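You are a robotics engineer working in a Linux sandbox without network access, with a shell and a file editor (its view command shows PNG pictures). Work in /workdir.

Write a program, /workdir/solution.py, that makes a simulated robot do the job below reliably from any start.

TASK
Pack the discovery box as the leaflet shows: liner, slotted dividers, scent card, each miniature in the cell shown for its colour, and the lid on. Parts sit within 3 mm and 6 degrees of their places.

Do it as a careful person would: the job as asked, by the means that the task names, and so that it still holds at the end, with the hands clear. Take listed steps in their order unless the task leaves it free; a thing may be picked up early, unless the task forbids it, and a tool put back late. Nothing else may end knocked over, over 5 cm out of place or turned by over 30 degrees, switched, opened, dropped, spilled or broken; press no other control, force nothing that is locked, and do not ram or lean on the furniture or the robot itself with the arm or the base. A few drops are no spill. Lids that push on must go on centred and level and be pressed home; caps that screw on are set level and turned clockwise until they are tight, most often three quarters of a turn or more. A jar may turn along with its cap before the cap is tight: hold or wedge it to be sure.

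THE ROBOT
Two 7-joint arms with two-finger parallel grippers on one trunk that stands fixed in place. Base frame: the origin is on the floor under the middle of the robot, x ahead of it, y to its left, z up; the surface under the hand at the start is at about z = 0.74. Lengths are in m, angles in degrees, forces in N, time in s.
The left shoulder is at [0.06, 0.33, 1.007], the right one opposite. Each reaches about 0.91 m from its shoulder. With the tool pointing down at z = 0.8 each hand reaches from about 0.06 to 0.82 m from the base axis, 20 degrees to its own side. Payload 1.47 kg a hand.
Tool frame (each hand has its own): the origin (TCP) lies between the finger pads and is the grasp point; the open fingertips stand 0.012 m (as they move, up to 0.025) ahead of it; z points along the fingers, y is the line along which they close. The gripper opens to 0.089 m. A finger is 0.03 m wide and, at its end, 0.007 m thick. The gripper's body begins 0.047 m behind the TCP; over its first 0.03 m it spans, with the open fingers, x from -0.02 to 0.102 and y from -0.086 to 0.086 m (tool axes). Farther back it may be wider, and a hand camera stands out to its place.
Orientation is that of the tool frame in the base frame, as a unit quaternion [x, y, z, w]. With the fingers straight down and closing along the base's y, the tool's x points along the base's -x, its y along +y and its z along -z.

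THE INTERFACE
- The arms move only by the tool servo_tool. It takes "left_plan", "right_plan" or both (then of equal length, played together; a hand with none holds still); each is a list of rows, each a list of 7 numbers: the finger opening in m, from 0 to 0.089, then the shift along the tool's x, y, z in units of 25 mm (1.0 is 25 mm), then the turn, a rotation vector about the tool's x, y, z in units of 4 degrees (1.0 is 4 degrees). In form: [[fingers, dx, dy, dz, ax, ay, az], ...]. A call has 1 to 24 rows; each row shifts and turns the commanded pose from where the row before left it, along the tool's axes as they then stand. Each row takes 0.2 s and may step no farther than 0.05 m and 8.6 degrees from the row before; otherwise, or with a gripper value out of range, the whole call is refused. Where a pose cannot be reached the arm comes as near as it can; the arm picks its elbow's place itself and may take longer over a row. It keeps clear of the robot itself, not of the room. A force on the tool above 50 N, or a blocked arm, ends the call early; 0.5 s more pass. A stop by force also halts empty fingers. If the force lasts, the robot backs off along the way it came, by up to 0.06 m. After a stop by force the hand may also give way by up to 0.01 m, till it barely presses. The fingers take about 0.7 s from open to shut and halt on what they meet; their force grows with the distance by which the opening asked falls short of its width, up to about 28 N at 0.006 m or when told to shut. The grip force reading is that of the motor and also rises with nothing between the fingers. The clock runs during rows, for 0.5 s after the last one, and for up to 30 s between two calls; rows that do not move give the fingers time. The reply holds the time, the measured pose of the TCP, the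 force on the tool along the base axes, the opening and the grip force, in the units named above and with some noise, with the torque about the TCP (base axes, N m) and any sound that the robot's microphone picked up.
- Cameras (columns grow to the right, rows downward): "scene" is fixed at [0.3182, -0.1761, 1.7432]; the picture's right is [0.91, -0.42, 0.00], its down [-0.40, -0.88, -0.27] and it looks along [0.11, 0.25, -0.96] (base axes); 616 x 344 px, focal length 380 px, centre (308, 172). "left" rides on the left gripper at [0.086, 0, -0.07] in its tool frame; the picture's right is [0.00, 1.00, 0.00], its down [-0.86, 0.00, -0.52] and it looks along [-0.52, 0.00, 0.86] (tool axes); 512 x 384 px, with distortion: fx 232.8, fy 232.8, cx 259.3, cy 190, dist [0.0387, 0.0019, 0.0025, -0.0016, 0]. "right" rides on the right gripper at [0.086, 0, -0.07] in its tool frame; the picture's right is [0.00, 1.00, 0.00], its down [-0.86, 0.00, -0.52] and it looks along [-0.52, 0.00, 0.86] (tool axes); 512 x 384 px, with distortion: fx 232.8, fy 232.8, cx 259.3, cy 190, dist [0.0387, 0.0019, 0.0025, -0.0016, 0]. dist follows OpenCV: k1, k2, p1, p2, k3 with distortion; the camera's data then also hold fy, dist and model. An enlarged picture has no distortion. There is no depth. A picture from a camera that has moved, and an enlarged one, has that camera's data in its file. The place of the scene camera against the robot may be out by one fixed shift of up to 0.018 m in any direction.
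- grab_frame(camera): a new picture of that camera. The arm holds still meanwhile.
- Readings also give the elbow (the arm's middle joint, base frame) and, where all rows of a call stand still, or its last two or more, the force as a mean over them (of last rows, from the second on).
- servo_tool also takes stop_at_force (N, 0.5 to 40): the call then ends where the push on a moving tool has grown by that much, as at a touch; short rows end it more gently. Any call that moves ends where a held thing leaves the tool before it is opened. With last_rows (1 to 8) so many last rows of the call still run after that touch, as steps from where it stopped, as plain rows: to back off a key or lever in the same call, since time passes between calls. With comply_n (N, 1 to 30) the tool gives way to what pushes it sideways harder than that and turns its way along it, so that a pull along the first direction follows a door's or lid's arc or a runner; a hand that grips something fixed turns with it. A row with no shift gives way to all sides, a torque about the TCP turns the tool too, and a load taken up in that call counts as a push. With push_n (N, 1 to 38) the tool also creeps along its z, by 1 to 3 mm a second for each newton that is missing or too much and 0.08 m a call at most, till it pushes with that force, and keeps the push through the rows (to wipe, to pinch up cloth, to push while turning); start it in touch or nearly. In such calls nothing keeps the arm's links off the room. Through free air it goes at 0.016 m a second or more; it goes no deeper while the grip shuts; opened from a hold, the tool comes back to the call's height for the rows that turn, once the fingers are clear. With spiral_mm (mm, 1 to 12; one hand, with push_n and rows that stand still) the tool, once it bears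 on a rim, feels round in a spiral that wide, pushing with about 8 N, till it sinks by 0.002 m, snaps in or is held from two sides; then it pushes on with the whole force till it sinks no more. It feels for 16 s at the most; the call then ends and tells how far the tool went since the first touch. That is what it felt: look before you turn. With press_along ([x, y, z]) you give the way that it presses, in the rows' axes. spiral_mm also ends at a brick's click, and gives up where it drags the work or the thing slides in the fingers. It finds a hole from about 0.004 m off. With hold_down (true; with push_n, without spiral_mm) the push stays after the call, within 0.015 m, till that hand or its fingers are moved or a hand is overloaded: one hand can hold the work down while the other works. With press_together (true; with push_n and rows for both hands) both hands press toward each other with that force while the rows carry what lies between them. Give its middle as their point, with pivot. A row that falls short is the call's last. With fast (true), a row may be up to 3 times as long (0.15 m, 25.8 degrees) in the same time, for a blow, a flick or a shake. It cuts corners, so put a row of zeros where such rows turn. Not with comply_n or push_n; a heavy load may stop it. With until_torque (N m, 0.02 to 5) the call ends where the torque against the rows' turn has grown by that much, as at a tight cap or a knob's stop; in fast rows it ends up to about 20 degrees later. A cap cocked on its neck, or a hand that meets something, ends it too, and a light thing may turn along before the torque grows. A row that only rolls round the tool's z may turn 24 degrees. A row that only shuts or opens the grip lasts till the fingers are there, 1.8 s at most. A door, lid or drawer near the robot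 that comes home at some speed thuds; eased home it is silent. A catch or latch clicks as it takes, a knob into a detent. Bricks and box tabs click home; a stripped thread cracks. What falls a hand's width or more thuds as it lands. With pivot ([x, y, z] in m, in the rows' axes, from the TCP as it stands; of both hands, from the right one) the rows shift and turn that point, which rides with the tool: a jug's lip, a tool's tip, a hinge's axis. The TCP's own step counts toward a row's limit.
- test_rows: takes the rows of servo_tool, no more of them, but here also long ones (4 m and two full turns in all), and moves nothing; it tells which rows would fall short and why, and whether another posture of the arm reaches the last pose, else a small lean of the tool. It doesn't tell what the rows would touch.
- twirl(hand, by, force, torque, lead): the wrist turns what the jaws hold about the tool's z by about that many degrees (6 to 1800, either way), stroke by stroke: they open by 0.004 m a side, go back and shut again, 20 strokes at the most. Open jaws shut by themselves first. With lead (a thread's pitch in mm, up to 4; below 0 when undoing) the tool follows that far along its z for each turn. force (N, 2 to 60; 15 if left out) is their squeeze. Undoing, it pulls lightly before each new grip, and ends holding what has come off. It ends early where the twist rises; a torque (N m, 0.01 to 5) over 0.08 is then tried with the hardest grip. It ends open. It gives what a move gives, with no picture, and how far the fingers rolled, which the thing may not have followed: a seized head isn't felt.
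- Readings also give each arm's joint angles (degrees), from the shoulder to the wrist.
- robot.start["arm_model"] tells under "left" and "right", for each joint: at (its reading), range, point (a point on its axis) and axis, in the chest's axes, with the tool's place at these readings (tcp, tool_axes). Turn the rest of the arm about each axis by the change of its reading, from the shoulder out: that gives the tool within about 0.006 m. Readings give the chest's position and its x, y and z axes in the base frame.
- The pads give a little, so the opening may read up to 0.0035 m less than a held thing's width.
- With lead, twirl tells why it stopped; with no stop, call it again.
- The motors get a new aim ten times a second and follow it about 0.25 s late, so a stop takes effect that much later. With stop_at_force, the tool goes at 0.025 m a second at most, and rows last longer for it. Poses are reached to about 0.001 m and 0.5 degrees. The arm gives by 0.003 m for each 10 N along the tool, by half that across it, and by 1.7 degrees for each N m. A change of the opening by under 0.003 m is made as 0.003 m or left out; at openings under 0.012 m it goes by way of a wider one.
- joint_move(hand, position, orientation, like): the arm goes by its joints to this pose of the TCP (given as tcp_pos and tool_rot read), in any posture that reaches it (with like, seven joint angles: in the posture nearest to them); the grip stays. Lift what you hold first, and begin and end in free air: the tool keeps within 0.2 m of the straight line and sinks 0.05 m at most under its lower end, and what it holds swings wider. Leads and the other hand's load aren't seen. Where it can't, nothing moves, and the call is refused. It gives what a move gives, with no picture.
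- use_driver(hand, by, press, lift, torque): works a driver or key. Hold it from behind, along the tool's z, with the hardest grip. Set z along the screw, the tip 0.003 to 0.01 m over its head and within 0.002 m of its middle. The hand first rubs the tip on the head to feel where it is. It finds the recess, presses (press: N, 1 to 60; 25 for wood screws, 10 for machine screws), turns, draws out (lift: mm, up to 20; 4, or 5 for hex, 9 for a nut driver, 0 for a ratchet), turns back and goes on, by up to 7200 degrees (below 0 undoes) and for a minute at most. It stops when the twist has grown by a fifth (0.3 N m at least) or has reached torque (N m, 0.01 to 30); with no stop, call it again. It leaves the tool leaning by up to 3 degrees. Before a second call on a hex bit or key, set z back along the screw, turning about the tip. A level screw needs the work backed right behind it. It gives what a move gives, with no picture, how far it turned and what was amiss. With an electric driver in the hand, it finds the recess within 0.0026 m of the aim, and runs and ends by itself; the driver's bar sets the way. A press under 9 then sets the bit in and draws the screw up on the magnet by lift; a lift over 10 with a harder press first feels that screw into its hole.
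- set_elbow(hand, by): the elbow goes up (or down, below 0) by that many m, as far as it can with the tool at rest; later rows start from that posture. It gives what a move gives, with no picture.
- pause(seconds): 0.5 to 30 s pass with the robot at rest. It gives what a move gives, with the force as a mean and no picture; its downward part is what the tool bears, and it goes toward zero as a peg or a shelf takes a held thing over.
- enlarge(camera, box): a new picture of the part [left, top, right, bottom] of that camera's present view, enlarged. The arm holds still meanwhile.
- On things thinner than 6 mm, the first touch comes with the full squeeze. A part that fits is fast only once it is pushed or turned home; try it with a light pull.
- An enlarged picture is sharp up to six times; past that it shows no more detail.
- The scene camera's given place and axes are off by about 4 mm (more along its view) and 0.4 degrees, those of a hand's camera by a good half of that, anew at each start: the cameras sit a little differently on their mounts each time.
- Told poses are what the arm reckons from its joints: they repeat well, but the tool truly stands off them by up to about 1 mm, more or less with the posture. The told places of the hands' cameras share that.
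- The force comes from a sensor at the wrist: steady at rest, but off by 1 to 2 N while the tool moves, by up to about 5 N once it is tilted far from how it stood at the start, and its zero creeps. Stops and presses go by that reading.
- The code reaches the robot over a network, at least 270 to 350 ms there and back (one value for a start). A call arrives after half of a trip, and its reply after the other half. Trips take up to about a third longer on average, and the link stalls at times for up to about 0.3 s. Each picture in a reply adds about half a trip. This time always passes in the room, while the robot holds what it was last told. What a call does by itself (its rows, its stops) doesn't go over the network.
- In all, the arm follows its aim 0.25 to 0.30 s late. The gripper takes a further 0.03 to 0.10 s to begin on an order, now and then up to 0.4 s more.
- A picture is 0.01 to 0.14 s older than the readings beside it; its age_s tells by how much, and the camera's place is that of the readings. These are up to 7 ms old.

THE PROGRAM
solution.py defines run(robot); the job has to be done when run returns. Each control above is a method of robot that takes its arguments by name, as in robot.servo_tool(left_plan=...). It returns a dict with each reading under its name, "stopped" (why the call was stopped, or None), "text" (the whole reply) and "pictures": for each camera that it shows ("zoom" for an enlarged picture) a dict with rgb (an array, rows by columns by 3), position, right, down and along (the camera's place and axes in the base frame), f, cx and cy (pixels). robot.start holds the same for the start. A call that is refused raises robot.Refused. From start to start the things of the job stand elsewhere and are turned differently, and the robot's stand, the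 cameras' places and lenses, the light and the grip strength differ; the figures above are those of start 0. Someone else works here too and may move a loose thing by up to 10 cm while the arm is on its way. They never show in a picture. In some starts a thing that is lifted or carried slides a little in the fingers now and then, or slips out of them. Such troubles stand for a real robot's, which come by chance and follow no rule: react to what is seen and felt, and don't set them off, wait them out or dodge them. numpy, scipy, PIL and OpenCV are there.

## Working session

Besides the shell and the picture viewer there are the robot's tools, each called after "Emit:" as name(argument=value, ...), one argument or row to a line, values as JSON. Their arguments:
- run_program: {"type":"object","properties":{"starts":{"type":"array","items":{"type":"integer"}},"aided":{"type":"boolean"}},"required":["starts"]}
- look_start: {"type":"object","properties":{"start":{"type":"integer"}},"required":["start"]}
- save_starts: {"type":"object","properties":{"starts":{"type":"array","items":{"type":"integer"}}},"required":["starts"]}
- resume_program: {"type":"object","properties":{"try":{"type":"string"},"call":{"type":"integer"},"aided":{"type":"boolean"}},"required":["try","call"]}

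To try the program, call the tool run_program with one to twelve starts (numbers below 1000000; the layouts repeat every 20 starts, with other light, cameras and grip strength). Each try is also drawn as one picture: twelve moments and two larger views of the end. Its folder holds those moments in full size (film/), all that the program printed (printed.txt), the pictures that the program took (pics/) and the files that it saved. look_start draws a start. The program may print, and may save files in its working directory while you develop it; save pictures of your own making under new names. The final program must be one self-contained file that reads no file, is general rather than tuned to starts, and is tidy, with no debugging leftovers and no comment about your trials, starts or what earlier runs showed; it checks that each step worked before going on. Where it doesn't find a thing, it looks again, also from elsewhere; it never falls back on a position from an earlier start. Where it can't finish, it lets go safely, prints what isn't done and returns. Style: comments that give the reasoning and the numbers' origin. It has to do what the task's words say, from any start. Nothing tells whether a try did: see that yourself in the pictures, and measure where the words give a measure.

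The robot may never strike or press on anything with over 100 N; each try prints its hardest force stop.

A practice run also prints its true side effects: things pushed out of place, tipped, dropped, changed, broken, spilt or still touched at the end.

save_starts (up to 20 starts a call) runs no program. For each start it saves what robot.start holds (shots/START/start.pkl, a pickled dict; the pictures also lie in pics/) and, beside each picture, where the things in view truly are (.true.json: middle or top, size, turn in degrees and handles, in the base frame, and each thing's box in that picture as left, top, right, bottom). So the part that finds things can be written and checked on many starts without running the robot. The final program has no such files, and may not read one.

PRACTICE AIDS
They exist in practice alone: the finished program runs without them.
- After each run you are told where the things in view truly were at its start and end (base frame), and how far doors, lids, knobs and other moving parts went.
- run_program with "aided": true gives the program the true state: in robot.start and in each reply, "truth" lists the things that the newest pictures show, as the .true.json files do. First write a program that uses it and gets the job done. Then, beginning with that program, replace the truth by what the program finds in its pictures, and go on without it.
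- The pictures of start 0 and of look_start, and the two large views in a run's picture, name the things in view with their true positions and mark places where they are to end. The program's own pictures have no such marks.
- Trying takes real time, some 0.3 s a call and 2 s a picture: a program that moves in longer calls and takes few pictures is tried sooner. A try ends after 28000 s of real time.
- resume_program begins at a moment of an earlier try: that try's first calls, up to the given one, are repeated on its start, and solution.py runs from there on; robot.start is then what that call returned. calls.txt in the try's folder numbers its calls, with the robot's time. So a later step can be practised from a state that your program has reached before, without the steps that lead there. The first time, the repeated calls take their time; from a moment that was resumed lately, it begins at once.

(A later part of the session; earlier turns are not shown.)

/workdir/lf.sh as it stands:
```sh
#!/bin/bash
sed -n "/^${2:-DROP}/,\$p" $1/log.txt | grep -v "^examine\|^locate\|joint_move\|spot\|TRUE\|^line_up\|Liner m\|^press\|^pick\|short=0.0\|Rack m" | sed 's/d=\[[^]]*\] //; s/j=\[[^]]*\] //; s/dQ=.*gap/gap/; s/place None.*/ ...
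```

```bash
cd /workdir; sed -n 800,1148p src/e_job.py
```

```text
            taker.grip(0)
        if not 0.5 < taker.gap < 4:
            taker.grip(16)
            taker.move(ready)
            giver.grip(0)
            raise Trouble(f"the {taker.side} hand missed the {thing.name}")
        taker.mishaps.pop()
        giver.let_go(taker)
        taker.take(thing, inverse(grip))
        giver.grip(giver.gap + 10)
        giver.move(giver.aim @ pose((0, 0, -60)))
        return taker

    def release(self, arm, carrier):
        arm.let_go(carrier)
        arm.grip(arm.gap + 6.5)
        arm.move(raised(arm.aim, 30))

    def set_down(self, arm, place):
        thing = arm.load

        def at(height):
            return raised(place, height) @ inverse(thing.local)
        self.go(arm, at(70))
        if arm.feel_to(at(16), 4, 4):  # it may hang lower than is known, but not by that much
            arm.move(at(70))
            self.bare = self.bare[np.linalg.norm(self.bare - place[:3, 3], axis=1) > 70]
            raise Trouble(f"the spot for the {thing.name} is not free")
        arm.feel_to(at(-8), 3, 1)
        self.release(arm, None)
        thing.pose, thing.settled = place, tilt_of(place) < 1

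    def put_aside(self, arm):
        """Set the load down, the way it hangs, on whatever free spot the hand reaches, or else
        where it came from."""
        thing, grip = arm.load, inverse(arm.load.local)
        attitudes = [np.eye(4)]
        if isinstance(thing.shape, Miniature):
            attitudes += [thing.shape.lying @ upright(yaw=90 * k) for k in range(4)]
        places = [(self.effort(arm, thing, place, grip) + tilt_of(place) / 30, place)
                  for spot in self.free_spots(thing, 12) for heading in range(0, 360, 30)
                  for place in upright(*spot, heading) @ attitudes]
        self.set_down(arm, cheapest(places + [(20, thing.taken_from)])[1])

    def shove(self, plate, arm, tools):
        """Push a fallen plate with shut fingers, which meet it at the second of the tool poses. They
        feel for the floor and then aim 1.8 below the plate's upper face: that keeps them from riding
        over the card, and with a divider they stay off the rack, which they would drag along."""
        self.go(arm, raised(tools[0], 65), opening=0)
        if not arm.feel_to(raised(tools[0], 10), 4, 4):
            arm.settle()
            arm.feel_to(raised(tools[0], -5), 2, 0.7)
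        height = arm.pose[2, 3] - tools[0][2, 3]
        if -4 < height < plate.shape.width + 1.5:
            aim = height + plate.shape.width - 1.8
            arm.play([raised(T, aim) for T in (tools[0], *tools)], stop_at_force=15)
            plate.pose = arm.pose @ inverse(raised(tools[1], height)) @ plate.pose
        else:
            arm.mishaps.append(tools[0])
        arm.move(raised(arm.aim, 65))

    def scoop(self, arm, grip, poses):
        """Returns whether the hand has got the card. The fingers shut as the lift begins, or the
        card would slide down the lower pad."""
        self.go(arm, raised(poses[0], 60), opening=SCOOP_GAP)
        if not arm.feel_to(poses[0], 4, 4) and arm.feel_to(poses[1], 3, 2) < 2:
            arm.play(poses[2:], opening=0)
        if 0.5 < arm.gap < 3:
            arm.take(self.card, inverse(grip))
        else:
            print("The fingers did not get under the scent card.")
            arm.mishaps.append(poses[1])
            arm.move(arm.aim @ upright(z=-28))
        arm.move(raised(arm.aim, 40))
        return arm.load is not None

    def measure_flat_card(self):
        """It may be up to 20 from where it was meant to go."""
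        views, T = self.look_round(self.card.middle, 220, 85, 2), self.card.pose
        result = fit(views, CARD, T, (8, 1, 8, 1.5, 7, 1.5), T @ upright(z=CARD.height / 2))
        if result.matched < 0.75:
            raise Trouble("the scent card has not gone where it was pushed")
        self.card.pose = result.pose

    def clear_away(self, thing):
        """Move a miniature or the lid to a free spot."""
        (self.locate if thing is self.lid else self.locate_miniature)(thing, self.arms)
        cost, arm, grip = cheapest((self.effort(arm, thing, thing.pose, grip) + lean / 50, arm, grip)
                                   for arm in self.arms for lean in thing.shape.leans
                                   for grip in thing.shape.grips(lean))
        if cost == np.inf:
            raise Lost(f"the {thing.name} is in the way and out of reach")
        self.pick(arm, thing, grip)
        self.put_aside(arm)

    def rescue_card(self):
        """Get the card from lying flat into a hand. Returns that arm."""
        # The cameras are calibrated by now, so a new chart is good to 2.
        chart = TableMap(self.overview(), *WORKPLACE)
        self.table = Thing("table", *chart.slab("wood", True, 42, 0))
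        beside_box = self.on_table(chart.points) & (self.box.inset(chart.points) < 0)
        mat = Thing("mat", *chart.slab("mat", beside_box, 18, 2))
        fixed, movable = [self.rack, mat, self.box, self.leaflet], [self.lid, *self.miniatures.values()]
        for thing in movable:
            self.spot(thing, chart, self.things[:5], thing.shape.turns)
        for _ in range(15):
            cost, *scoop = cheapest(self.scoops(self.card.pose, [self.table, *fixed, *movable], 2))
            if cost < np.inf:
                if self.scoop(*scoop):
                    return scoop[0]
            elif route := self.route(fixed + movable, 5) or self.route(fixed, 9):
                track = np.vstack([apply(T, stroke.points[0]) for stroke, poses in route for T in poses])
                self.bare = self.bare[spatial.distance.cdist(self.bare, track).min(1) > 60]
                blocking = max(movable, key=lambda thing: thing.inset(track).max())
                if blocking.inset(track).max() > -8:
                    self.clear_away(blocking)
                    continue
                self.shove(self.card, *cheapest(self.pushes(*route[0]))[1:])
            else:
                break
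            self.measure_flat_card()
        raise Lost("the scent card lies flat and cannot be pushed to an edge")

    def line_up(self, arm, seat, doubtful):
        """Hover over the seat and measure both it and the load. Returns the seat as it is used."""
        thing, shape = arm.load, arm.load.shape
        for _ in range(3):
            cost, turned = self.best_seat(arm, shape, inverse(thing.local), seat)
            if cost == np.inf:
                raise Trouble(f"the seat of the {thing.name} is out of this hand's reach")

            def hover():  # 10 over the card's top
                foot = self.base.pose @ turned
                return raised(foot, TABLE + 72 - foot[2, 3]) @ inverse(thing.local)
            self.go(arm, hover() @ pose(shape.peek))
            arm.settle()
            result, view = self.fit_base(arm)
            # A poor fit is only believed where it agrees with what was known.
            if result.matched > (0.6 if is_near(result.pose, self.base.pose, 2.5, 2) else 0.8):
                self.base.pose = result.pose
                self.measure_held(arm, view if shape.wide else self.view_of_load(arm), doubtful)
                arm.move(hover())
                return turned
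            self.locate(self.base, self.arms)
        raise Trouble(f"the {self.base.name} does not show under the {thing.name}")

    def lower(self, arm, home):
        """Feel down along the seat's own axis; a box with one corner on the mat leans by over a
        degree. Returns how far above home the load has stopped."""
        shape, axis = arm.load.shape, self.base.pose[:3, 2]
        stop = shape.stop_short(inverse(arm.load.local))

        def at(height):
            return pose(height * axis) @ home

        def height():
            return (arm.pose[:3, 3] - home[:3, 3]) @ axis

        def tipped(unloaded):
            """If only the liner's far wall meets the rim, 1.6 N tip it in the fingers. That is too
            little for a stop, but shows in the mean force at rest."""
            arm.settle()
            return arm.force[2] - unloaded[2] > 1
        arm.move(at(shape.mouth + 10))
        arm.settle()
        unloaded = arm.force
        if arm.feel_to(at(shape.mouth - 6), 4, 0.8) or (arm.load is self.liner and tipped(unloaded)):
            return height()
        if arm.feel_to(at(max(stop, 4)), 5, 2) < 1.5:
            for force in (shape.push, shape.push + 3):
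                if height() > stop + 2:
                    arm.feel_to(at(stop or -6), force, 0.7)
        return height()

    def insert(self, arm, seat):
        """Set the load into its seat, and let go if it has got there."""
        thing, shape = arm.load, arm.load.shape
        for attempt, nudge in enumerate(NUDGES * (1.5 if shape.wide else 1)):
            if attempt % 4 == 3:  # the load may hide the very edge that would show the error
                self.locate(self.base, self.arms)
            turned = self.line_up(arm, seat, doubtful=attempt > 1)
            height = self.lower(arm, self.base.pose @ turned @ inverse(thing.local) @ upright(*nudge))
            # What is well in is pushed the rest of the way: if it were wedged, pulling it out
            # would lift its seat. The mat lies 4 under the box's floor, so without a floor the
            # box has been moved.
            if -3 < height < max(shape.loose, 2.5) and (shape.wide or self.fit_base(arm)[0].matched > 0.6):
                self.release(arm, self.base)
                thing.local = turned
                if shape.loose and height > 2:
                    self.press(arm, thing, height)
                return
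            # A slide in the fingers runs nearly along the camera's line of sight and is easily
            # missed, but where the load has met the rim or the floor tells how low it hangs.
            slid = height - shape.mouth if height > shape.mouth - 3.5 else height if height < 14 else 0
            thing.pose = raised(thing.pose, -slid)
            arm.feel_to(pose((shape.mouth + 10 + slid - height) * self.base.pose[:3, 2]) @ arm.aim, 10, 4)
        raise Trouble(f"the {thing.name} does not go in")

    def press(self, arm, thing, height):
        """Push a thing home with shut fingers, harder if it stays more than 2 proud."""
        grip = min(thing.shape.grips(0), key=lambda grip: sum(difference(thing.pose @ grip, arm.aim)))
        T = raised(thing.pose @ grip, thing.shape.reach_down(grip))
        for force in (5, 10, 15):
            arm.move(raised(T, height + 12), opening=0)
            arm.feel_to(raised(T, -6), force, 1)
            height = arm.pose[2, 3] - T[2, 3]
            arm.move(raised(T, height + 30))
            if height < 2:
                break
        if not -3 < height < 15:  # it is not in its seat, or only loosely
            thing.ride_on(None)
            raise Trouble(f"the {thing.name} has not gone home")
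        if height > 2.5:
            raise Lost(f"the {thing.name} is stuck {height:.0f} mm proud")

    def is_seated(self, shape, T, seat):
        """Whether T is within 2.5 mm and 5 degrees of a seat, one way round or another."""
        return any(is_near(T, self.base.pose @ seat @ upright(yaw=turn), 2.5, 5)
                   for turn in range(0, 360, 360 // shape.symmetry))

    def fetch(self, thing, seat):
        """Find a thing and take it, with a grip that will do for its seat. Returns the arm, or
        None if the thing is found in its seat."""
        for _ in range(5):
            arms = self.likely_arms(thing, seat)
            if thing.carrier is self.rack:
                self.locate_in_rack(thing, arms)
            elif isinstance(thing.shape, Miniature):
                self.locate_miniature(thing, arms)
            elif thing.settled and thing not in self.plates:
                self.locate(thing, arms)
            else:
                self.locate_fallen(thing, seat)
            if self.is_seated(thing.shape, thing.pose, seat):
                thing.ride_on(self.base)
                return None
            if lies_flat(thing):
                return self.rescue_card()
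            if thing.shape.slotted and thing.carrier is None:
                cost, *shift = cheapest(self.shifts(thing, seat))
                if cost < cheapest(self.fallen_plans(thing, thing.pose, seat))[0]:
                    self.shove(thing, *shift)
                    continue
            arm, grip, place = self.plan(thing, seat)
            self.pick(arm, thing, grip)
            if place is None:
                return arm
            self.set_down(arm, place)
        raise Trouble(f"the {thing.name} gives no grip that suits its seat")

    def pack(self, thing, seat):
        """Fetch a thing and set it into its seat, starting afresh after each trouble."""
        for _ in range(8):
            try:
                for arm in self.arms:
                    if arm.load and arm.load not in self.plates:
                        self.put_aside(arm)
                arm = thing.carrier if thing.carrier in self.arms else self.fetch(thing, seat)
                for _ in range(2):
                    if arm and thing in self.plates and not thing.shape.suits(inverse(thing.local)):
                        arm = self.hand_over(arm, seat)
                if arm:
                    self.insert(arm, seat)
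                return
            except Lost:
                raise
            except Trouble as trouble:
                print(f"Trouble: {trouble}.")
        raise Lost(f"the {thing.name} could not be packed")

    def prepare(self):
        """Find everything, read the leaflet and calibrate. Returns the cells' colours."""
        for arm in self.arms[::-1]:
            self.park(arm)
        if self.survey() and self.survey(40) and (missing := self.survey(-40)):
            raise Lost(f"not found: {', '.join(missing)}")
        colours = insist(self.read_leaflet)
        for arm in self.arms[::-1]:
            insist(self.calibrate, arm)
        return colours

    def check_cells(self, colours):
        """Look into the box and pack again any miniature whose cap does not show in its cell."""
        views = self.look_round(self.liner.middle + 30 * Z, 230, 70, 3)
        for colour, cell in zip(colours, CELLS):
            thing = self.miniatures[colour]
            if cap_shows(views, colour, thing.pose) < 0.5:
                print(f"The {thing.name} does not show in its cell; looking again.")
                thing.ride_on(None)
                self.pack(thing, upright(*cell))

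    def pack_level(self, thing, seat):
        """Pack the liner or the lid and look at it. Either only gets down and lies level if all
        its walls have gone past the rim below, and then it is centred to 1."""
        self.pack(thing, seat)
        result = fit(self.look_round(thing.middle, 250, 85, 2), thing.shape, thing.pose, thing.shape.spread)
        off = inverse(self.base.pose @ seat) @ result.pose
        if result.matched < 0.75 or not -4 < off[2, 3] < 3 or tilt_of(off) > 2:
            thing.ride_on(None)
            raise Trouble(f"the {thing.name} does not show in its place")

    def work(self):
        colours = self.prepare()
        insist(self.locate, self.box, self.arms)
        # The box takes the liner either way round; the card's side goes where it is easy to reach.
        seats = [upright(yaw=yaw) @ upright(0, -Liner.offset, Box.floor) for yaw in (0, 180)]
        insist(self.pack_level, self.liner, min(seats, key=lambda seat: min(
            self.strain(self.left, self.box.pose @ seat @ upright(0, 56) @ grip)
            for grip in CARD.grips(0))))
        # From now on the liner is what is measured, and the box goes with it.
        self.liner.ride_on(None)
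        self.box.ride_on(self.liner)
        self.base = self.liner
        # Once filled it hides its pocket, so it is taken not to turn by more than 45 degrees.
        self.liner.shape.guesses = (0,)
        self.liner.shape.turns = yaw_of(self.liner.pose) + np.arange(-44, 45, 4)
        half = Liner.pitch / 2
        seats = (upright(0, half), upright(0, -half), upright(half, yaw=90), upright(-half, yaw=90),
                 upright(0, np.mean(Liner.pocket)))
        for plate, seat in zip(self.plates, seats):
            self.pack(plate, seat)
        for colour, cell in zip(colours, CELLS):
            self.pack(self.miniatures[colour], upright(*cell))
        self.check_cells(colours)
        insist(self.pack_level, self.lid, upright(0, Liner.offset, Box.height - Box.floor))

    def unpacked(self):
        liner = [] if self.base is self.liner else [self.liner]
        return liner + [thing for thing in (*self.plates, *self.miniatures.values(), self.lid)
                        if thing.carrier is not self.liner]

    def withdraw(self):
        """Leave with empty hands, well clear of everything."""
        for arm in sorted(self.arms, key=lambda arm: not arm.load):
            with contextlib.suppress(Trouble):
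                if arm.load:
                    insist(self.put_aside, arm)
                self.park(arm)


def run(robot):
    packer = Packer(robot)
    try:
        packer.work()
        print("The box is packed and closed.")
    except (Trouble, robot.Refused) as trouble:
        names = ", ".join(thing.name for thing in packer.unpacked())
        print(f"Not done: {trouble}." + (f" Not packed: {names}." if names else ""))
    packer.withdraw()
```

```bash
cd /workdir; cat src/dev_hooks.py; cat drop5.py; cat drop4.py; cat ed.py
```

```text
# ======================= development hooks (not part of the final program)
import pickle, os, time as _time
_N=[0]; _LOG=[]
def _log(*a):
    with open('log.txt','a') as f: _print(*a,file=f)
_print=print
def print(*a,**k):
    _print(*a,**k); _log('>>',*a)
def overlay(view,shape,T,im=None):
    if im is None: im=view.rgb[:,:,::-1].copy()
    e=Edges(view,shape,T,1.5)
    if e.count:
        sc=max(0.5,2*e.pixel)
        off,found=e.nearest(sc)
        for u,o,f in zip(view.project(e.points),off,found):
            cv2.circle(im,tuple((u*16).astype(int).tolist()),12,(0,255,0) if f and abs(o)<0.6*sc else (255,0,255),-1,cv2.LINE_AA,4)
    return im
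def fmt(T): return f'[{T[0,3]:.1f} {T[1,3]:.1f} {T[2,3]:.1f} yaw {yaw_of(T):.1f} tilt {min(tilt_of(T),180-tilt_of(T)):.1f}]' if T is not None else 'None'
def fmt6(D): return np.round(np.r_[D[:3,3],turn_of(D)],2).tolist()
_CALL=[0]; _DEPTH=[0]; _TRUTH=[None]
def _flush(): pass
def _save(kind,r,views,shape,guess,spread,pivot,note=''):
    _N[0]+=1; nm=type(shape).__name__; pv=guess if pivot is None else pivot
    if r.pose is None: return
    _log(f'   {kind}{_N[0]:03d} {nm} m={r.matched:.2f} n={r.count:.0f} {fmt(r.pose)} d={fmt6(inverse(pv)@r.pose@inverse(guess)@pv)} {note}')
    os.makedirs('fits',exist_ok=True)
    if kind=='fallen': nm='Fallen'
    cv2.imwrite(f'fits/{_N[0]:03d}_{nm}.jpg',np.hstack([overlay(v,shape,r.pose) for v in views[-3:]]),[1,88])
    attrs={k:v for k,v in vars(shape).items() if k in('length','colour')}; attrs['n']=len(getattr(shape,'plates',[]))
    pickle.dump(dict(views=[dict(rgb=cv2.imencode('.jpg',v.rgb,[1,97,cv2.IMWRITE_JPEG_SAMPLING_FACTOR,cv2.IMWRITE_JPEG_SAMPLING_FACTOR_444])[1],focal=v.focal,centre=v.centre,told=v.told,pose=v.pose,solids=v.solids,wood=v.wood) for v in views],shape=type(shape).__name__,attrs=attrs,guess=guess,spread=spread,pivot=pivot,result=r.pose,matched=r.matched,truth=_TRUTH[0]),open(f'fits/{_N[0]:03d}_{nm}.pkl','wb'))
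def _outer(f,after):
    def g(*a,**k):
        _DEPTH[0]+=1
        try: r=f(*a,**k)
        finally: _DEPTH[0]-=1
        if not _DEPTH[0]: after(r,*a,**k)
        return r
    return g
def _tr(shape):
    return [f"TRUE {t['centre']} yaw {t['yaw']} tilt {t['tilt']}" for t in (_TRUTH[0] or []) if t['name']==getattr(shape,'colour','')+' miniature']
fit=_outer(fit,lambda r,views,shape,guess,spread,pivot=None,thorough=True:_save('fit',r,views,shape,guess,spread,pivot))
fit_turned=_outer(fit_turned,lambda r,views,shape,guesses,spread,pivot=None:_save('fit',r,views,shape,min(guesses,key=lambda g:difference(g,r.pose)[1]),spread,pivot))
fit_fallen=_outer(fit_fallen,lambda r,views,shape,point:_save('fallen',r,views,shape,pose(point),None,None,f'mid {apply(r.pose,(0,0,28)).round(0)} axis {r.pose[:3,2].round(2)} {_tr(shape)}'))
fit_mount=_outer(fit_mount,lambda r,views,shape,guess:_log(f'   mount {len(views)}',(fmt6(r[0])[:3],fmt(r[1])) if r else None))
def _loose(r,space,shape,seeds):
    _save('loose',r,space.views,shape,r.pose,None,None,f'merit {r.merit:.2f} mid {apply(r.pose,shape.extent.mean(0)).round(0)} slots {slots_show(space.views,shape,r.pose) if shape.slotted else 0:.2f}')
fit_loose=_outer(fit_loose,_loose)
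_feel=Arm.feel_to
def feel_to(self,goal,force,step):
    f0=self.force; q0=np.array(self.reading[self.side+'_torque']); z0=self.aim[2,3]; r=_feel(self,goal,force,step)
    _log(f'   feel {self.side[0]} {z0:.0f}>{goal[2,3]:.0f} short={r:.1f} err={np.round(self.pose[:3,3]-goal[:3,3],1).tolist()} dF={np.round(self.force-f0,1).tolist()} dQ={np.round((np.array(self.reading[self.side+'_torque'])-q0)@self.pose[:3,:3],2).tolist()} gap={self.gap:.1f} c{_CALL[0]}')
    return r
Arm.feel_to=feel_to
_spot=TableMap.spot
def spot(self,shape,allowed,turns):
    _flush(); T,s=_spot(self,shape,allowed,turns); _log(f'   spot {type(shape).__name__} {getattr(shape,"colour","")} {s:.2f} {fmt(T)}'); return T,s
TableMap.spot=spot
def _trace(name):
    f=getattr(Packer,name)
    def g(self,*a,**k):
        _flush()
        _log(name,*[x.name if isinstance(x,Thing) else x.side if isinstance(x,Arm) else '' for x in a],f'c{_CALL[0]}',*[f'j={[round(j) for j in x.joints]} {fmt(x.pose)}' for x in a if isinstance(x,Arm)])
        try: return f(self,*a,**k)
        finally: _flush()
    setattr(Packer,name,g)
for _n in _TRACE if '_TRACE' in globals() else ('overview','locate','locate_miniature','locate_fallen','examine_fallen','hand_over','examine','calibrate','read_leaflet','pick','set_down','put_aside','pack','press','line_up','check_cells','pack_level','rescue_card','shove','scoop','clear_away'):
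    if hasattr(Packer,_n): _trace(_n)
_plan=Packer.plan
def plan(self,thing,seat):
    t=_time.process_time(); a,g,p=_plan(self,thing,seat)
    _log(f'   plan {a.side} span {thing.shape.span(g)} tool {fmt(thing.pose@g)} effort {self.effort(a,thing,thing.pose,g):.1f} place {fmt(p)} {_time.process_time()-t:.0f}s'); return a,g,p
Packer.plan=plan
_blobs=Packer.blobs
def blobs(self,*a):
    r=_blobs(self,*a); _log('   blobs',np.round(r[:4]).tolist()); return r
Packer.blobs=blobs
class _Spy:
    def __init__(s,r): s._r=r; s.start=r.start; s.Refused=r.Refused
    def __getattr__(s,n):
        f=getattr(s._r,n)
        def g(**k):
            r=f(**k); _CALL[0]+=1
            if r.get('truth'): _TRUTH[0]=r['truth']
            if r.get('stopped') and 'as much as was asked' not in r['stopped']: _log(f'   STOP c{_CALL[0]}',r['stopped'][:200],r['left_tcp_pos'],r['right_tcp_pos'],r['left_finger_gap'],r['right_finger_gap'])
            if n=='joint_move': _log('   joint_move',r[k['hand']+'_joint angles'],r[k['hand']+'_tcp_pos'],f'c{_CALL[0]}')
            for l in r.get('text','').split('\n'):
                if 'sound' in l or 'heard' in l or 'microphone' in l: _log(f'   SOUND c{_CALL[0]}',l[:120])
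            return r
        return g
_run=run
def run(robot):
    t0=_time.time()
    try: _run(_Spy(robot))
    except Exception:
        import traceback; print(traceback.format_exc()[-900:])
    finally: _flush(); _log(f'real {_time.time()-t0:.0f}s cpu {_time.process_time():.0f}s')


_cap=cap_shows
def cap_shows(views,colour,T):
    r=_cap(views,colour,T)
    if r>0.25: _log(f'   cap {colour} {r:.2f}')
    return r

_route=Packer.route
def route(self,things,most):
    t=_time.process_time(); r=_route(self,things,most)
    _log(f'   route {most} edge {self.table.corners()[:,0].min():.1f} card {self.card.middle.round(1)}',[(STROKES.index(st),len(ps)*5-5,ps[-1][:2,3].round().tolist(),round(yaw_of(ps[-1]))) for st,ps in r] if r else None,f'{_time.process_time()-t:.0f}s'); return r
Packer.route=route
_hs=heading_shows
def heading_shows(views,T):
    r=_hs(views,T); _log(f'   heading {r:.2f}'); return r


# ======================= practice: drop dividers on the rack
_D={'done':set()}
_insert=Packer.insert
def insert(self,arm,seat):
    th=arm.load; rng=_D.setdefault('rng',np.random.default_rng(int(abs(self.box.pose[0,3])*1000)))
    if th.name not in _D['done'] and th.shape.slotted:
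        _D['done'].add(th.name)
        side=np.sign(self.rack.pose[:3,1]@arm.pose[:3,1])
        T=pose(apply(self.rack.pose,(rng.uniform(-8,8),rng.uniform(2,16),rng.uniform(25,70)))-self.rack.pose[:3,3])@arm.aim
        T=T@pose(turn=(side*rng.uniform(-3,20),0,rng.uniform(-5,5)))
        arm.move(raised(arm.aim,25),T); w=arm.gap; arm.load=None
        try: arm.grip(w+20); arm.move(raised(arm.aim,30)); arm.grip(0)
        finally: arm.load=th
        _log(f'DROP {th.name}')
        arm.check_load()
    return _insert(self,arm,seat)
Packer.insert=insert
_pack=Packer.pack
def pack(self,thing,seat):
    if thing.shape is CARD: raise Lost('end of practice')
    return _pack(self,thing,seat)
Packer.pack=pack
_ef=Packer.examine_fallen
def examine_fallen(self,thing,*a):
    r=_ef(self,thing,*a)
    _log('   TRUE',[(t['centre'],t['yaw'],t['tilt']) for t in _TRUTH[0] or [] if t['name'].split()[-2:]==thing.name.split()[-2:]])
    return r
Packer.examine_fallen=examine_fallen
_sh=Packer.shifts
def shifts(self,d,seat):
    r=list(_sh(self,d,seat)); _log(f'   shifts {len(r)} best {cheapest(r)[0]:.1f} direct {cheapest(self.fallen_plans(d,d.pose,seat))[0]:.1f} in rack {fmt6(inverse(self.rack.pose)@pose(d.middle))[:3]} tilt {tilt_of(d.pose):.0f}'); return r
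Packer.shifts=shifts


# ======================= practice: drop things on purpose
def _drop(self,arm,seat,rng,frac=None):
    th=arm.load
    cost,turned=self.best_seat(arm,th.shape,inverse(th.local),seat)
    foot=self.base.pose@turned; goal=raised(foot,TABLE+72-foot[2,3])@inverse(th.local)
    for o in self.arms:
        if o is not arm: self.park(o)
    poses=[]; start=arm.aim; roll=arm.joints[6]
    for g in [raised(T,max(CARRY-T[2,3],0)) for T in (arm.aim,goal)]+[goal@pose(th.shape.peek)]:
        more,roll=arm.path(start,g,roll,30); poses+=more; start=g
    k=int(rng.integers(3,len(poses))); k0=k; n=len(poses)
    w=arm.gap; arm.load=None
    try:
        if k>20: arm.play(poses[:k-20]); poses=poses[k-20:]; k=20
        rows=[]; before=arm.aim
        for i,T in enumerate(poses[:k+3]):
            st=inverse(before)@T; rows.append([float(v) for v in (0 if i<k else (w+14)/1000,*st[:3,3]/25,*turn_of(st)/4)]); before=T
        arm.reading=arm.robot.servo_tool(**{arm.side+'_plan':rows}); arm.aim=arm.pose; arm.grip(w+14); arm.move(raised(arm.aim,20)); arm.grip(0)
    finally: arm.load=th
    _log(f'DROP {th.name} at {fmt(arm.pose)} k={k0}/{n}')
    arm.check_load()

_D={'done':set()}
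def _state(self,name,thing,seat):
    pickle.dump(dict(name=thing.name,seat=seat,call=_CALL[0],last=thing.pose,base=self.base.name,table=(self.table.pose,self.table.shape.extent),bare=self.bare,mounts=[a.mount_error for a in self.arms],things={t.name:(t.pose,getattr(t.carrier,'name',None)) for t in self.things if t.known},start=self.left.robot.start),open(name,'wb'))
_insert=Packer.insert
def insert(self,arm,seat):
    th=arm.load; rng=_D.setdefault('rng',np.random.default_rng(int(abs(self.box.pose[0,3])*1000)))
    if th.name not in _D['done']:
        _D['done'].add(th.name)
        if rng.random()<ODDS.get(type(th.shape).__name__ if th.shape is not CARD else 'Card',0):
            try: _drop(self,arm,seat,rng)
            finally: _state(self,f'state{_CALL[0]}.pkl',th,seat)
    return _insert(self,arm,seat)
Packer.insert=insert
_pack=Packer.pack
def pack(self,thing,seat):
    if isinstance(thing.shape,Miniature) and 'Miniature' not in ODDS: return
    if thing.shape is CARD:
        try: return _pack(self,thing,seat)
        except Lost as e: print('card given up',e); return
    return _pack(self,thing,seat)
Packer.pack=pack
_cc=Packer.check_cells
Packer.check_cells=lambda self,c:_cc(self,c) if 'Miniature' in ODDS else None
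_ef=Packer.examine_fallen
def examine_fallen(self,thing,*a):
    r=_ef(self,thing,*a)
    _log('   TRUE',[(t['centre'],t['yaw'],t['tilt']) for t in _TRUTH[0] or [] if t['name'].split()[-2:]==thing.name.split()[-2:] or (thing.name in('lid','liner') and thing.name in t['name'])])
    return r
Packer.examine_fallen=examine_fallen
ODDS=dict(Card=1)
V='src/c_vision.py'; S='src/b_shapes.py'; J='src/e_job.py'; A='src/d_arm.py'; G='src/a_geom.py'; H='src/dev_hooks.py'
def sub(f,a,b):
    s=open(f).read(); assert s.count(a)==1,(f,a[:60],s.count(a)); open(f,'w').write(s.replace(a,b))
def between(f,a,b,new):
    s=open(f).read(); assert s.count(a)==1,(f,a,s.count(a)); i=s.index(a); j=len(s) if b is None else s.index(b,i+1); open(f,'w').write(s[:i]+new+s[j:])
```

```bash
cd /workdir; cat src/d_arm.py; sed -n '/^class Plate/,/^class Miniature/p' src/b_shapes.py; sed -n '/^def hand_points/,/^class /p' src/b_shapes.py | head -80
```

```text
# ---------------------------------------------------------------- the arms

OPEN = 88.8
CARRY = TABLE + 165  # the TCP's height in transit: a held part clears all on the table by 25
REST_JOINTS = [-15, -40, 0, 136, 0, 84, -15]  # elbow up, hand down, all rolls near their middle


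def hand_blocks(gap):
    """The gripper's body, its camera and its fingers in the tool frame, each with the numbers of
    points that stand for it."""
    inner, tip = gap / 2, finger_tip(gap)
    blocks = [(block((-35, 35), (-65, 65), (-160, -45)), (2, 6, 7)),
              (block((60, 112), (-22, 22), (-100, -63)), (3, 3, 2))]
    for s in (-1, 1):
        blocks += [(block((-15, 15), (s * inner, s * (inner + 7.5)), (tip - 30, tip)), (6, 2, 6)),
                   (block((-8, 8), (s * inner, s * (inner + 14)), (tip - 30, tip - 6)), (3, 2, 4))]
    return blocks


@cache
def hand_points(gap):
    return np.array([point for solid, counts in hand_blocks(gap)
                     for point in itertools.product(*map(np.linspace, *solid, counts))])


def hands_fit(A, gap_a, B, gap_b):
    """Whether two hands at these poses stay 8 clear of each other."""
    points = apply(inverse(A) @ B, hand_points(gap_b))
    return all(np.maximum(low - points, points - high).max(1).min() > 8
               for (low, high), _ in hand_blocks(gap_a))


class Arm:
    def __init__(self, robot, side):
        self.robot, self.side, self.reading = robot, side, robot.start
        self.aim = self.pose  # the controller's commanded pose, from which rows count
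        self.opening = OPEN
        self.load, self.load_width = None, 0.0
        self.mishaps = []  # tool poses that it did not get to
        self.lens = View(robot.start["pictures"][side])
        self.wood = self.lens.wood
        self.lens_distortion = robot.start["pictures"][side].get("dist", np.zeros(5))
        self.mount = inverse(self.pose) @ self.lens.told
        self.mount_error = np.eye(4)
        model = robot.start["arm_model"][side]
        joints = 1000 * np.array(model["point"])
        self.shoulder = joints[0] + 1000 * np.array(robot.start["chest position"])
        self.stretch = np.linalg.norm(joints[3] - joints[0]) + np.linalg.norm(joints[4] - joints[3])
        roll_axis, to_tcp = np.array(model["axis"][6]), 1000 * np.array(model["tcp"]) - joints[4]
        self.hand_length = abs(to_tcp @ roll_axis)
        self.wrist_offset = np.linalg.norm(np.cross(to_tcp, roll_axis))
        self.mirror = 1 if side == "left" else -1
        self.rest = tool_down((330, 400 * self.mirror, TABLE + 320), 180)

    # --- readings

    @property
    def pose(self):
        T = pose(1000 * np.array(self.reading[self.side + "_tcp_pos"]))
        T[:3, :3] = Rotation.from_quat(self.reading[self.side + "_tool_rot"]).as_matrix()
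        return T

    @property
    def gap(self):
        return 1000 * self.reading[self.side + "_finger_gap"]

    @property
    def joints(self):
        return self.reading[self.side + "_joint angles"]

    @property
    def force(self):
        return np.array(self.reading[self.side + "_contact_force"])

    def solids(self):
        """Pads, ribs and links of the fingers and the gripper's body, each 1 oversize."""
        inner, tip = self.gap / 2 - 0.5, finger_tip(self.gap) + 1
        blocks = [block((-32, 32), (-70, 70), (-160, -40))]
        for s in (-1, 1):
            blocks += [block((-16, 16), (s * inner, s * (inner + 8.5)), (-20, tip)),
                       block((-9, 9), (s * inner, s * (inner + 15)), (-20, tip - 5)),
                       block((-15, 15), (s * inner, s * (inner + 55)), (-47, tip - 40))]
        return [(self.pose, b) for b in blocks]

    # --- what the arm can reach

    def bearing(self, T):
        return np.degrees(np.arctan2(T[1, 3] - self.shoulder[1], T[0, 3] - self.shoulder[0]))

    def slack(self, T):
        """How far the arm is from fully stretched with the tool at T, or from folding up against
        itself or the trunk; the latter bounds are those that test_rows gives."""
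        wrist = T[:3, 3] - self.hand_length * T[:3, 2] - self.shoulder
        ahead = wrist @ T[:3, 2]
        aside = np.linalg.norm(wrist - ahead * T[:3, 2])
        return min(self.stretch - np.hypot(ahead, aside - self.wrist_offset),
                   np.hypot(*wrist[:2]) - 190 + 0.45 * min(wrist[2], 0), wrist[0] - 110, T[0, 3] - 210)

    def roll(self, T):
        """The last joint's angle at T with the elbow up: zero with the camera facing outward."""
        return self.mirror * wrap(yaw_of(T) - self.bearing(T) - 180)

    # --- moving

    def play(self, poses, opening=None, **options):
        """Run through the poses. Returns why the robot stopped early, or None."""
        self.opening = self.opening if opening is None else min(opening, OPEN)
        for first in range(0, len(poses), 24):
            rows, before = [], self.aim
            for T in poses[first:first + 24]:
                step = inverse(before) @ T
                rows.append([float(v) for v in (self.opening / 1000, *step[:3, 3] / 25,
                                                *turn_of(step) / 4)])
                before = T
            self.reading = self.robot.servo_tool(**{self.side + "_plan": rows}, **options)
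            self.aim = before
            if self.reading["stopped"]:
                self.aim = self.pose
            self.check_load()
            if self.reading["stopped"]:
                return self.reading["stopped"]
        return None

    def check_load(self):
        """A load that is lost between two calls shows only in the fingers having shut."""
        if self.load and (self.gap < max(self.load_width - 8, 0.5)
                          or "left the tool" in (self.reading["stopped"] or "")):
            thing = self.load
            self.let_go(None)
            thing.pose = upright(*thing.pose[:2, 3], TABLE, yaw_of(thing.pose))  # to be sought there
            raise Trouble(f"the {thing.name} slipped out of the fingers")

    def take(self, thing, local):
        thing.carrier, thing.local, self.load, self.load_width = self, local, thing, self.gap

    def let_go(self, carrier):
        self.load.ride_on(carrier)
        self.load = None

    @property
    def twist(self):
        """The shoulder's and forearm's rolls wind up on servo moves; their limit is 175."""
        if self.joints[5] < 20:  # once the wrist is past straight, it may come back the wrong way
            return 175
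        return max(abs(self.joints[0]), abs(self.joints[2]), 1.5 * abs(self.joints[4]))

    def untwist(self):
        """Go to the rest posture by the joints. If there is no way from here, there may be one
        next time."""
        with contextlib.suppress(self.robot.Refused):
            self.reading = self.robot.joint_move(
                hand=self.side, position=list(self.rest[:3, 3] / 1000), like=REST_JOINTS,
                orientation=list(Rotation.from_matrix(self.rest[:3, :3]).as_quat()))
            self.aim = self.pose
            self.check_load()

    def follow_reading(self, share):
        """Correct the reckoned commanded pose by part of what the arm reports."""
        error = inverse(self.aim) @ self.pose
        self.aim = self.aim @ pose(share * error[:3, 3], share * turn_of(error))

    def settle(self):
        """The arm creeps on by up to 1 after a move has ended; wait for that."""
        self.reading = self.robot.pause(seconds=0.5)
        self.check_load()
        self.follow_reading(0.5)

    def path(self, start, goal, roll, speed):
        """Rows from start to goal that ease in and out, turning the way the last joint allows."""
        swing = wrap(self.bearing(goal) - self.bearing(start))
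        turn = min((wrap(yaw_of(goal) - yaw_of(start)) + k for k in (-360, 0, 360)),
                   key=lambda d: abs(roll + self.mirror * (d - swing)) + 0.05 * abs(d))
        turned = upright(yaw=turn) @ start
        lean = turn_of(inverse(turned) @ goal)
        shift = goal[:3, 3] - start[:3, 3]
        # Easing peaks at 1.5 times the mean step; a row may turn 8.6 degrees.
        count = int(max(np.linalg.norm(shift) / speed, (abs(turn) + np.linalg.norm(lean)) / 5.5)) + 2
        poses = []
        for t in np.arange(1, count + 1) / count:
            t = t * t * (3 - 2 * t)
            T = upright(yaw=t * turn) @ start @ pose(turn=t * lean)
            T[:3, 3] = start[:3, 3] + t * shift
            poses.append(T)
        return poses, roll + self.mirror * (turn - swing)

    def move(self, *goals, opening=None, speed=30.0):
        """Go through free air to each goal in turn."""
        poses, start, roll = [], self.aim, self.joints[6]
        for goal in goals:
            if max(difference(start, goal)) > 0.05 or not poses:
                more, roll = self.path(start, goal, roll, speed)
                poses, start = poses + more, goal
        stopped = self.play(poses, opening)
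        off, turned = difference(self.pose, goals[-1])
        if stopped or off > 4 or turned > 2:
            self.aim = self.pose
            raise Short(f"the {self.side} hand did not arrive ({stopped or f'{off:.0f} mm short'})")
        self.follow_reading(0.5)

    def feel_to(self, goal, force, step):
        """A straight move that ends at a touch. The stop comes 0.25 s late, so rows of `step` mm
        add about 4 N per mm. Returns how far short of the goal the hand ended."""
        start = self.aim
        count = max(1, int(np.ceil(difference(start, goal)[0] / step)))
        whole = inverse(start) @ goal
        poses = [start @ pose(t * whole[:3, 3], t * turn_of(whole))
                 for t in np.arange(1, count + 1) / count]
        stopped = self.play(poses, stop_at_force=force)
        short = (goal[:3, 3] - self.pose[:3, 3]) @ unit(goal[:3, 3] - start[:3, 3])
        return max(short, 0.01) if stopped else 0.0

    def grip(self, opening):
        self.play([self.aim], opening)

    # --- the hand's camera

    def looking_at(self, point, distance, yaw, lean):
        """The tool pose that has `point` a little above the middle of the picture, clear of the
        fingers: the camera looks 31 degrees off their direction, the point lies 27 off."""
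        T = tool_down((0, 0, 0), yaw, lean)
        ray = np.array([-np.sin(np.radians(27)), 0, np.cos(np.radians(27))])
        T[:3, 3] = point - apply(T, self.mount[:3, 3] + distance * ray)
        return T

    def picture(self, points=None):
        """A new picture, enlarged as far as it goes while it still holds the points."""
        height, width = self.lens.rgb.shape[:2]
        if points is not None:
            seen = apply(inverse(self.pose @ self.mount @ self.mount_error), points)
            flat = seen[:, :2] / np.maximum(seen[:, 2:], 1)
            radial = 1 + self.lens_distortion[0] * np.minimum(np.sum(flat ** 2, 1, keepdims=True), 2)
            pixels = np.clip(flat * radial * self.lens.focal + self.lens.centre, 0, (width, height))
            low, high = pixels.min(0), pixels.max(0)
            half = np.array([width, height]) / 2 * max(*(high - low) / (width, height), 1 / 6)
            middle = np.clip((low + high) / 2, half, (width, height) - half)
            if half[0] < 0.43 * width:
                box = [int(round(v)) for v in (*(middle - half), *(middle + half))]
                reply = self.robot.enlarge(camera=self.side, box=box)
                return View(reply["pictures"]["zoom"], self.mount_error, self.solids(), self.wood)
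        picture = self.robot.grab_frame(camera=self.side)["pictures"][self.side]
        wood = wood_in(picture["rgb"])
        self.wood = self.wood if wood is None else wood
        return View(picture, self.mount_error, self.solids(), self.wood)


class Plate(Shape):
    """A divider or the card, standing on edge along x. A divider is `slotted` from above (1) or
    from below (-1). The fingers reach `depth` down it; their pads begin 5 from the tips."""
    guesses, least_upright = (0,), 0.0

    def __init__(self, length, width, height, depth, colour, channel, slotted=0, peek=(0, 0, 0)):
        self.length, self.width, self.height, self.depth = length, width, height, depth
        self.colour, self.channel, self.slotted, self.peek = colour, channel, slotted, peek
        self.extent = block((-length / 2, length / 2), (-width / 2, width / 2), (0, height))
        self.solids = [self.extent + [[0.3], [-0.3]]]
        self.colours = ["charcoal" if colour == "black" else colour]
        self.upside_down = pose((0, 0, height), (180, 0, 0))
        self.loose = 28 if slotted else 0  # then a divider is 12 into its grooves

    def grid(self, margin):
        """Points all over its face and so far beyond its edges."""
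        x, z = np.meshgrid(np.linspace(-1, 1, 13) * (self.length / 2 + margin),
                           np.linspace(-margin, self.height + margin, 5))
        return np.dstack([x, 0 * x, z])

    @cached_property
    def marks(self):
        """Its colour on its face, and another one 4 beyond its edges."""
        rim = np.vstack([self.grid(4)[[0, -1]].reshape(-1, 3), self.grid(4)[:, [0, -1]].reshape(-1, 3)])
        return [(1, *self.colours, self.grid(-2.5).reshape(-1, 3)), (-0.7, *self.colours, rim)]

    def outline(self, eye):
        low, high = self.extent
        middle = (low + high) / 2
        edges = []
        for axis in range(3):
            i, j = [k for k in range(3) if k != axis]
            for si, sj in itertools.product((0, 1), repeat=2):
                start = middle.copy()
                start[i], start[j] = self.extent[si, i], self.extent[sj, j]
                outward, end = np.sign(start - middle), start.copy()
                facing = ((eye - start) * outward > 0).sum()
                if axis != 1 and facing == 1:
                    start[axis], end[axis] = low[axis] + 1.5, high[axis] - 1.5
                    edges += edge(start, end, -outward, self.channel, step=1.5)
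                elif axis == 1 and facing and abs(eye[1]) < 15:
                    # Seen edge-on, only these short edges tell where it ends, so they count often.
                    start[1], end[1] = -0.1, 0.1
                    look = (self.channel, 1) if facing == 1 else ("any", 0)
                    edges += 12 * edge(start, end, -outward, *look)
        return [e for e in edges if abs(abs(e[0]) - Liner.pitch / 2) > 3.5]

    def grips(self, lean):
        return [self.pinch((0, 0, self.height - self.depth), yaw) for yaw in (0, 180)]

    def top_grips(self):
        """Shallower ones along its upper edge, for where there is less room."""
        return [self.pinch((x, 0, self.height - 12), yaw) for x in (0, -20, 20) for yaw in (0, 180)]

    def fallen_grips(self):
        """By its faces from all round; a divider, which is stiff, also across its long edges near
        one end, with the camera on that side so that it sees the rest."""
        grips = self.grips(0) + self.top_grips()
        end, top = self.length / 2 - 10, self.height - 9
        places = [(end, top, 45), (end, top, 70), (end, self.height / 2, 90), (end, 9, 110),
                  (end, 9, 135), (end, 9, 160), (20, 10, 180), (0, 10, 180)]
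        for (x, z, lean), side, turn in itertools.product(places, (0, 180), (0, 180)):
            grips.append(upright(yaw=side) @ self.pinch((x, 0, z), 0, lean) @ upright(yaw=turn))
        for x, side, face, tilt, lean in itertools.product(
                (38, 22) if self.slotted else (), (0, 180), (-90, 90), (-20, 0, 20), (-25, 0, 25)):
            over = pose((x, 0, self.height / 2), (face + tilt, 0, 0))
            grips.append(upright(yaw=side) @ over @ tool_down((0, 0, 2), 180, lean)
                         @ pose((0, 0, -finger_tip(self.height))))
        return grips

    def span(self, grip):
        return self.width if abs(grip[1, 1]) > 0.7 else self.height

    def beyond(self, grip):
        """Across its edges, the fingers feel on down to what it lies on."""
        return 0 if self.span(grip) == self.width else 4 + self.height / 2 * abs(grip[1, 1])

    def suits(self, grip):
        return grip[2, 2] < -0.95 and abs(grip[0, 3]) < 28

    def stop_short(self, grip):
        """The fingers that hold a yellow divider do not fit between the black ones."""
        return self.reach_down(grip) if self.slotted < 0 else 0


# A divider stands 26 out of the rack, and the card 18 out of its pocket.
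BLACK_DIVIDER = Plate(102, 2, 36, 21, "black", "black", slotted=1)
YELLOW_DIVIDER = Plate(102, 2, 36, 17, "gold", "yellow", slotted=-1)
# It would not show against the white wall that it goes into, so it is measured beside it.
CARD = Plate(85, 1, 58, 17, "white", "light", peek=(0, 20, 0))


class Rack(Shape):
    """A wooden block on a wooden table: it is known by the plates that still stand in it."""
    extent = block((-63, 63), (-78, 78), (0, 22))
    bulk = [extent]
    slots = (-60, -30, 0, 30, 60)
    turns, guesses, symmetry = range(0, 360, 4), (0,), 1

    def __init__(self, stock):
        self.stock = stock

    @property
    def plates(self):
        return [(thing.shape, thing.local) for thing in self.stock
                if getattr(thing.carrier, "shape", None) is self]

    @property
    def solids(self):
        """The block counts as 2 lower, so that it hides no plate that has fallen on it."""
        return [self.extent - 2 * Z] + [plate.solids[0] + T[:3, 3] for plate, T in self.plates]

    @property
    def pattern(self):
        filled = {T[1, 3]: plate.colour for plate, T in self.plates}
        terms = []
        for y in self.slots:
            colour, height = (filled[y], 35) if y in filled else ("black", 22)
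            terms += [(0.4, colour, height, strips(0, 48, [y], 2)),
                      (-0.3, colour, height, strips(58, 66, [y], 4)),
                      (-0.15, colour, height, strips(0, 48, [y - 15, y + 15], 2))]
        return terms

    def outline(self, eye):
        return [e for plate, T in self.plates for e in placed(T, plate.outline, eye)]


class Miniature(Shape):
```

```bash
cd /workdir; ./lf.sh runs/052_start1002 | head -150
```

```text
DROP first black divider
>> Trouble: the first black divider slipped out of the fingers.
   loose013 Plate m=0.98  merit 0.97 mid [402. 301. 770.] slots 2.62
   shifts 24 best 6.6 direct 15.3 in rack [-1.49, -46.2, 28.8] tilt 61
shove first black divider left  c100 [403.7 309.9 883.1 yaw -149.6 tilt 0.2]
   feel l 797>781 short=5.0 gap=0.0 c104
   loose015 Plate m=0.79  merit 0.85 mid [410. 256. 765.] slots -1.14
   shifts 0 best inf direct 3.9 in rack [43.2, -35.41, 24.99] tilt 80
   plan left span 36 tool [422.0 209.4 788.2 yaw 99.1 tilt 26.7] effort 0.9 
   feel l 841>788 short=5.7 gap=45.2 c118
>> Trouble: the fingers met something above the first black divider.
   loose017 Plate m=0.86  merit 0.95 mid [408. 256. 770.] slots 2.37
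   shifts 0 best inf direct 5.4 in rack [43.32, -37.55, 29.81] tilt 61
   plan left span 36 tool [404.6 207.0 790.3 yaw 98.9 tilt 37.5] effort 2.4 
   feel l 840>790 short=10.3 gap=44.8 c129
>> Trouble: the fingers met something above the first black divider.
   loose019 Plate m=0.82  merit 0.89 mid [411. 257. 769.] slots 1.16
   shifts 0 best inf direct 5.2 in rack [42.76, -35.4, 29.42] tilt 70
   plan left span 36 tool [407.9 217.8 793.8 yaw 99.1 tilt 19.6] effort 2.2 
   feel l 794>790 short=3.7 gap=45.2 c141
>> Trouble: the fingers missed the first black divider.
   loose021 Plate m=0.87  merit 0.95 mid [407. 256. 770.] slots 2.45
   shifts 0 best inf direct 5.7 in rack [43.37, -38.53, 30.02] tilt 61
   plan right span 36 tool [411.0 208.2 793.2 yaw 98.9 tilt 26.5] effort 2.7 
   feel r 793>784 short=10.1 gap=45.2 c157
>> Trouble: the fingers missed the first black divider.
   loose023 Plate m=0.76  merit 0.85 mid [397. 256. 763.] slots -3.51
   shifts 0 best inf direct 4.8 in rack [43.85, -48.68, 23.0] tilt 90
   plan left span 36 tool [402.5 218.8 788.8 yaw 98.0 tilt 0.1] effort 1.8 
   feel l 789>785 short=0.9 gap=44.8 c175
>> Trouble: the fingers missed the first black divider.
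   loose025 Plate m=0.73  merit 0.82 mid [397. 256. 763.] slots -3.66
   shifts 0 best inf direct 4.8 in rack [44.27, -48.44, 23.13] tilt 90
   plan left span 36 tool [402.5 218.3 788.8 yaw 97.7 tilt 0.0] effort 1.8 
   feel l 789>785 short=0.6 gap=45.2 c189
>> Trouble: the fingers missed the first black divider.
   loose027 Plate m=0.75  merit 0.84 mid [397. 256. 763.] slots 3.83
   shifts 0 best inf direct 4.8 in rack [44.26, -48.56, 23.0] tilt 90
   plan left span 36 tool [402.2 218.3 788.8 yaw 97.5 tilt 0.1] effort 1.8 
   feel l 789>785 short=0.6 gap=44.8 c203
>> Trouble: the fingers missed the first black divider.
>> Not done: the first black divider could not be packed. Not packed: first black divider, second black divider, first yellow divi
real 590s cpu 129s
```

```bash
cd /workdir; grep -n "TRUE" runs/052_start1002/log.txt | cut -c1-220; ls runs/052_start1002 runs/052_start1002/film; sed -n '170,210p' runs/052_start1002/calls.txt | cut -c1-260
```

```text
69:   TRUE [([0.402, 0.301, 0.77], -94.0, 61), ([0.418, 0.299, 0.77], -94.0, 4)]
78:   TRUE [([0.408, 0.256, 0.77], -81.0, 61), ([0.424, 0.261, 0.77], -81.0, 4)]
88:   TRUE [([0.408, 0.256, 0.77], -81.0, 61), ([0.424, 0.261, 0.77], -81.0, 4)]
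98:   TRUE [([0.408, 0.256, 0.77], -81.0, 60), ([0.424, 0.261, 0.77], -81.0, 4)]
109:   TRUE [([0.407, 0.256, 0.77], -81.0, 60), ([0.423, 0.26, 0.77], -81.0, 4)]
120:   TRUE [([0.397, 0.256, 0.763], -82.0, 90), ([0.416, 0.258, 0.77], -82.0, 0)]
131:   TRUE [([0.397, 0.256, 0.763], -82.0, 90), ([0.416, 0.258, 0.77], -82.0, 0)]
142:   TRUE [([0.397, 0.256, 0.763], -82.0, 90), ([0.416, 0.258, 0.77], -83.0, 0)]
runs/052_start1002:
calls.txt
film
film.png
fits
log.txt
pics
printed.txt
solution.py

runs/052_start1002/film:
00_0s.png
01_28s.png
02_69s.png
03_94s.png
04_123s.png
05_164s.png
06_221s.png
07_281s.png
08_358s.png
09_454s.png
10_587s.png
11_719s.png
170 567.6 s servo_tool
171 568.0 s grab_frame
172 586.6 s servo_tool
173 590.5 s servo_tool
174 595.0 s servo_tool
175 597.4 s servo_tool
176 603.4 s servo_tool
177 604.6 s servo_tool
178 606.1 s servo_tool
179 609.4 s servo_tool
180 609.8 s grab_frame
181 615.6 s servo_tool
182 618.3 s servo_tool
183 618.6 s grab_frame
184 622.9 s servo_tool
185 623.2 s grab_frame
186 642.4 s servo_tool
187 644.1 s servo_tool
188 648.6 s servo_tool
189 651.2 s servo_tool
190 657.1 s servo_tool
191 658.4 s servo_tool
192 659.9 s servo_tool
193 663.2 s servo_tool
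194 663.6 s grab_frame
195 669.6 s servo_tool
196 672.3 s servo_tool
197 672.6 s grab_frame
198 676.9 s servo_tool
199 677.2 s grab_frame
200 696.7 s servo_tool
201 698.4 s servo_tool
202 703.1 s servo_tool
203 705.4 s servo_tool
204 711.2 s servo_tool
205 712.5 s servo_tool
206 714.1 s servo_tool
207 719.2 s servo_tool
```

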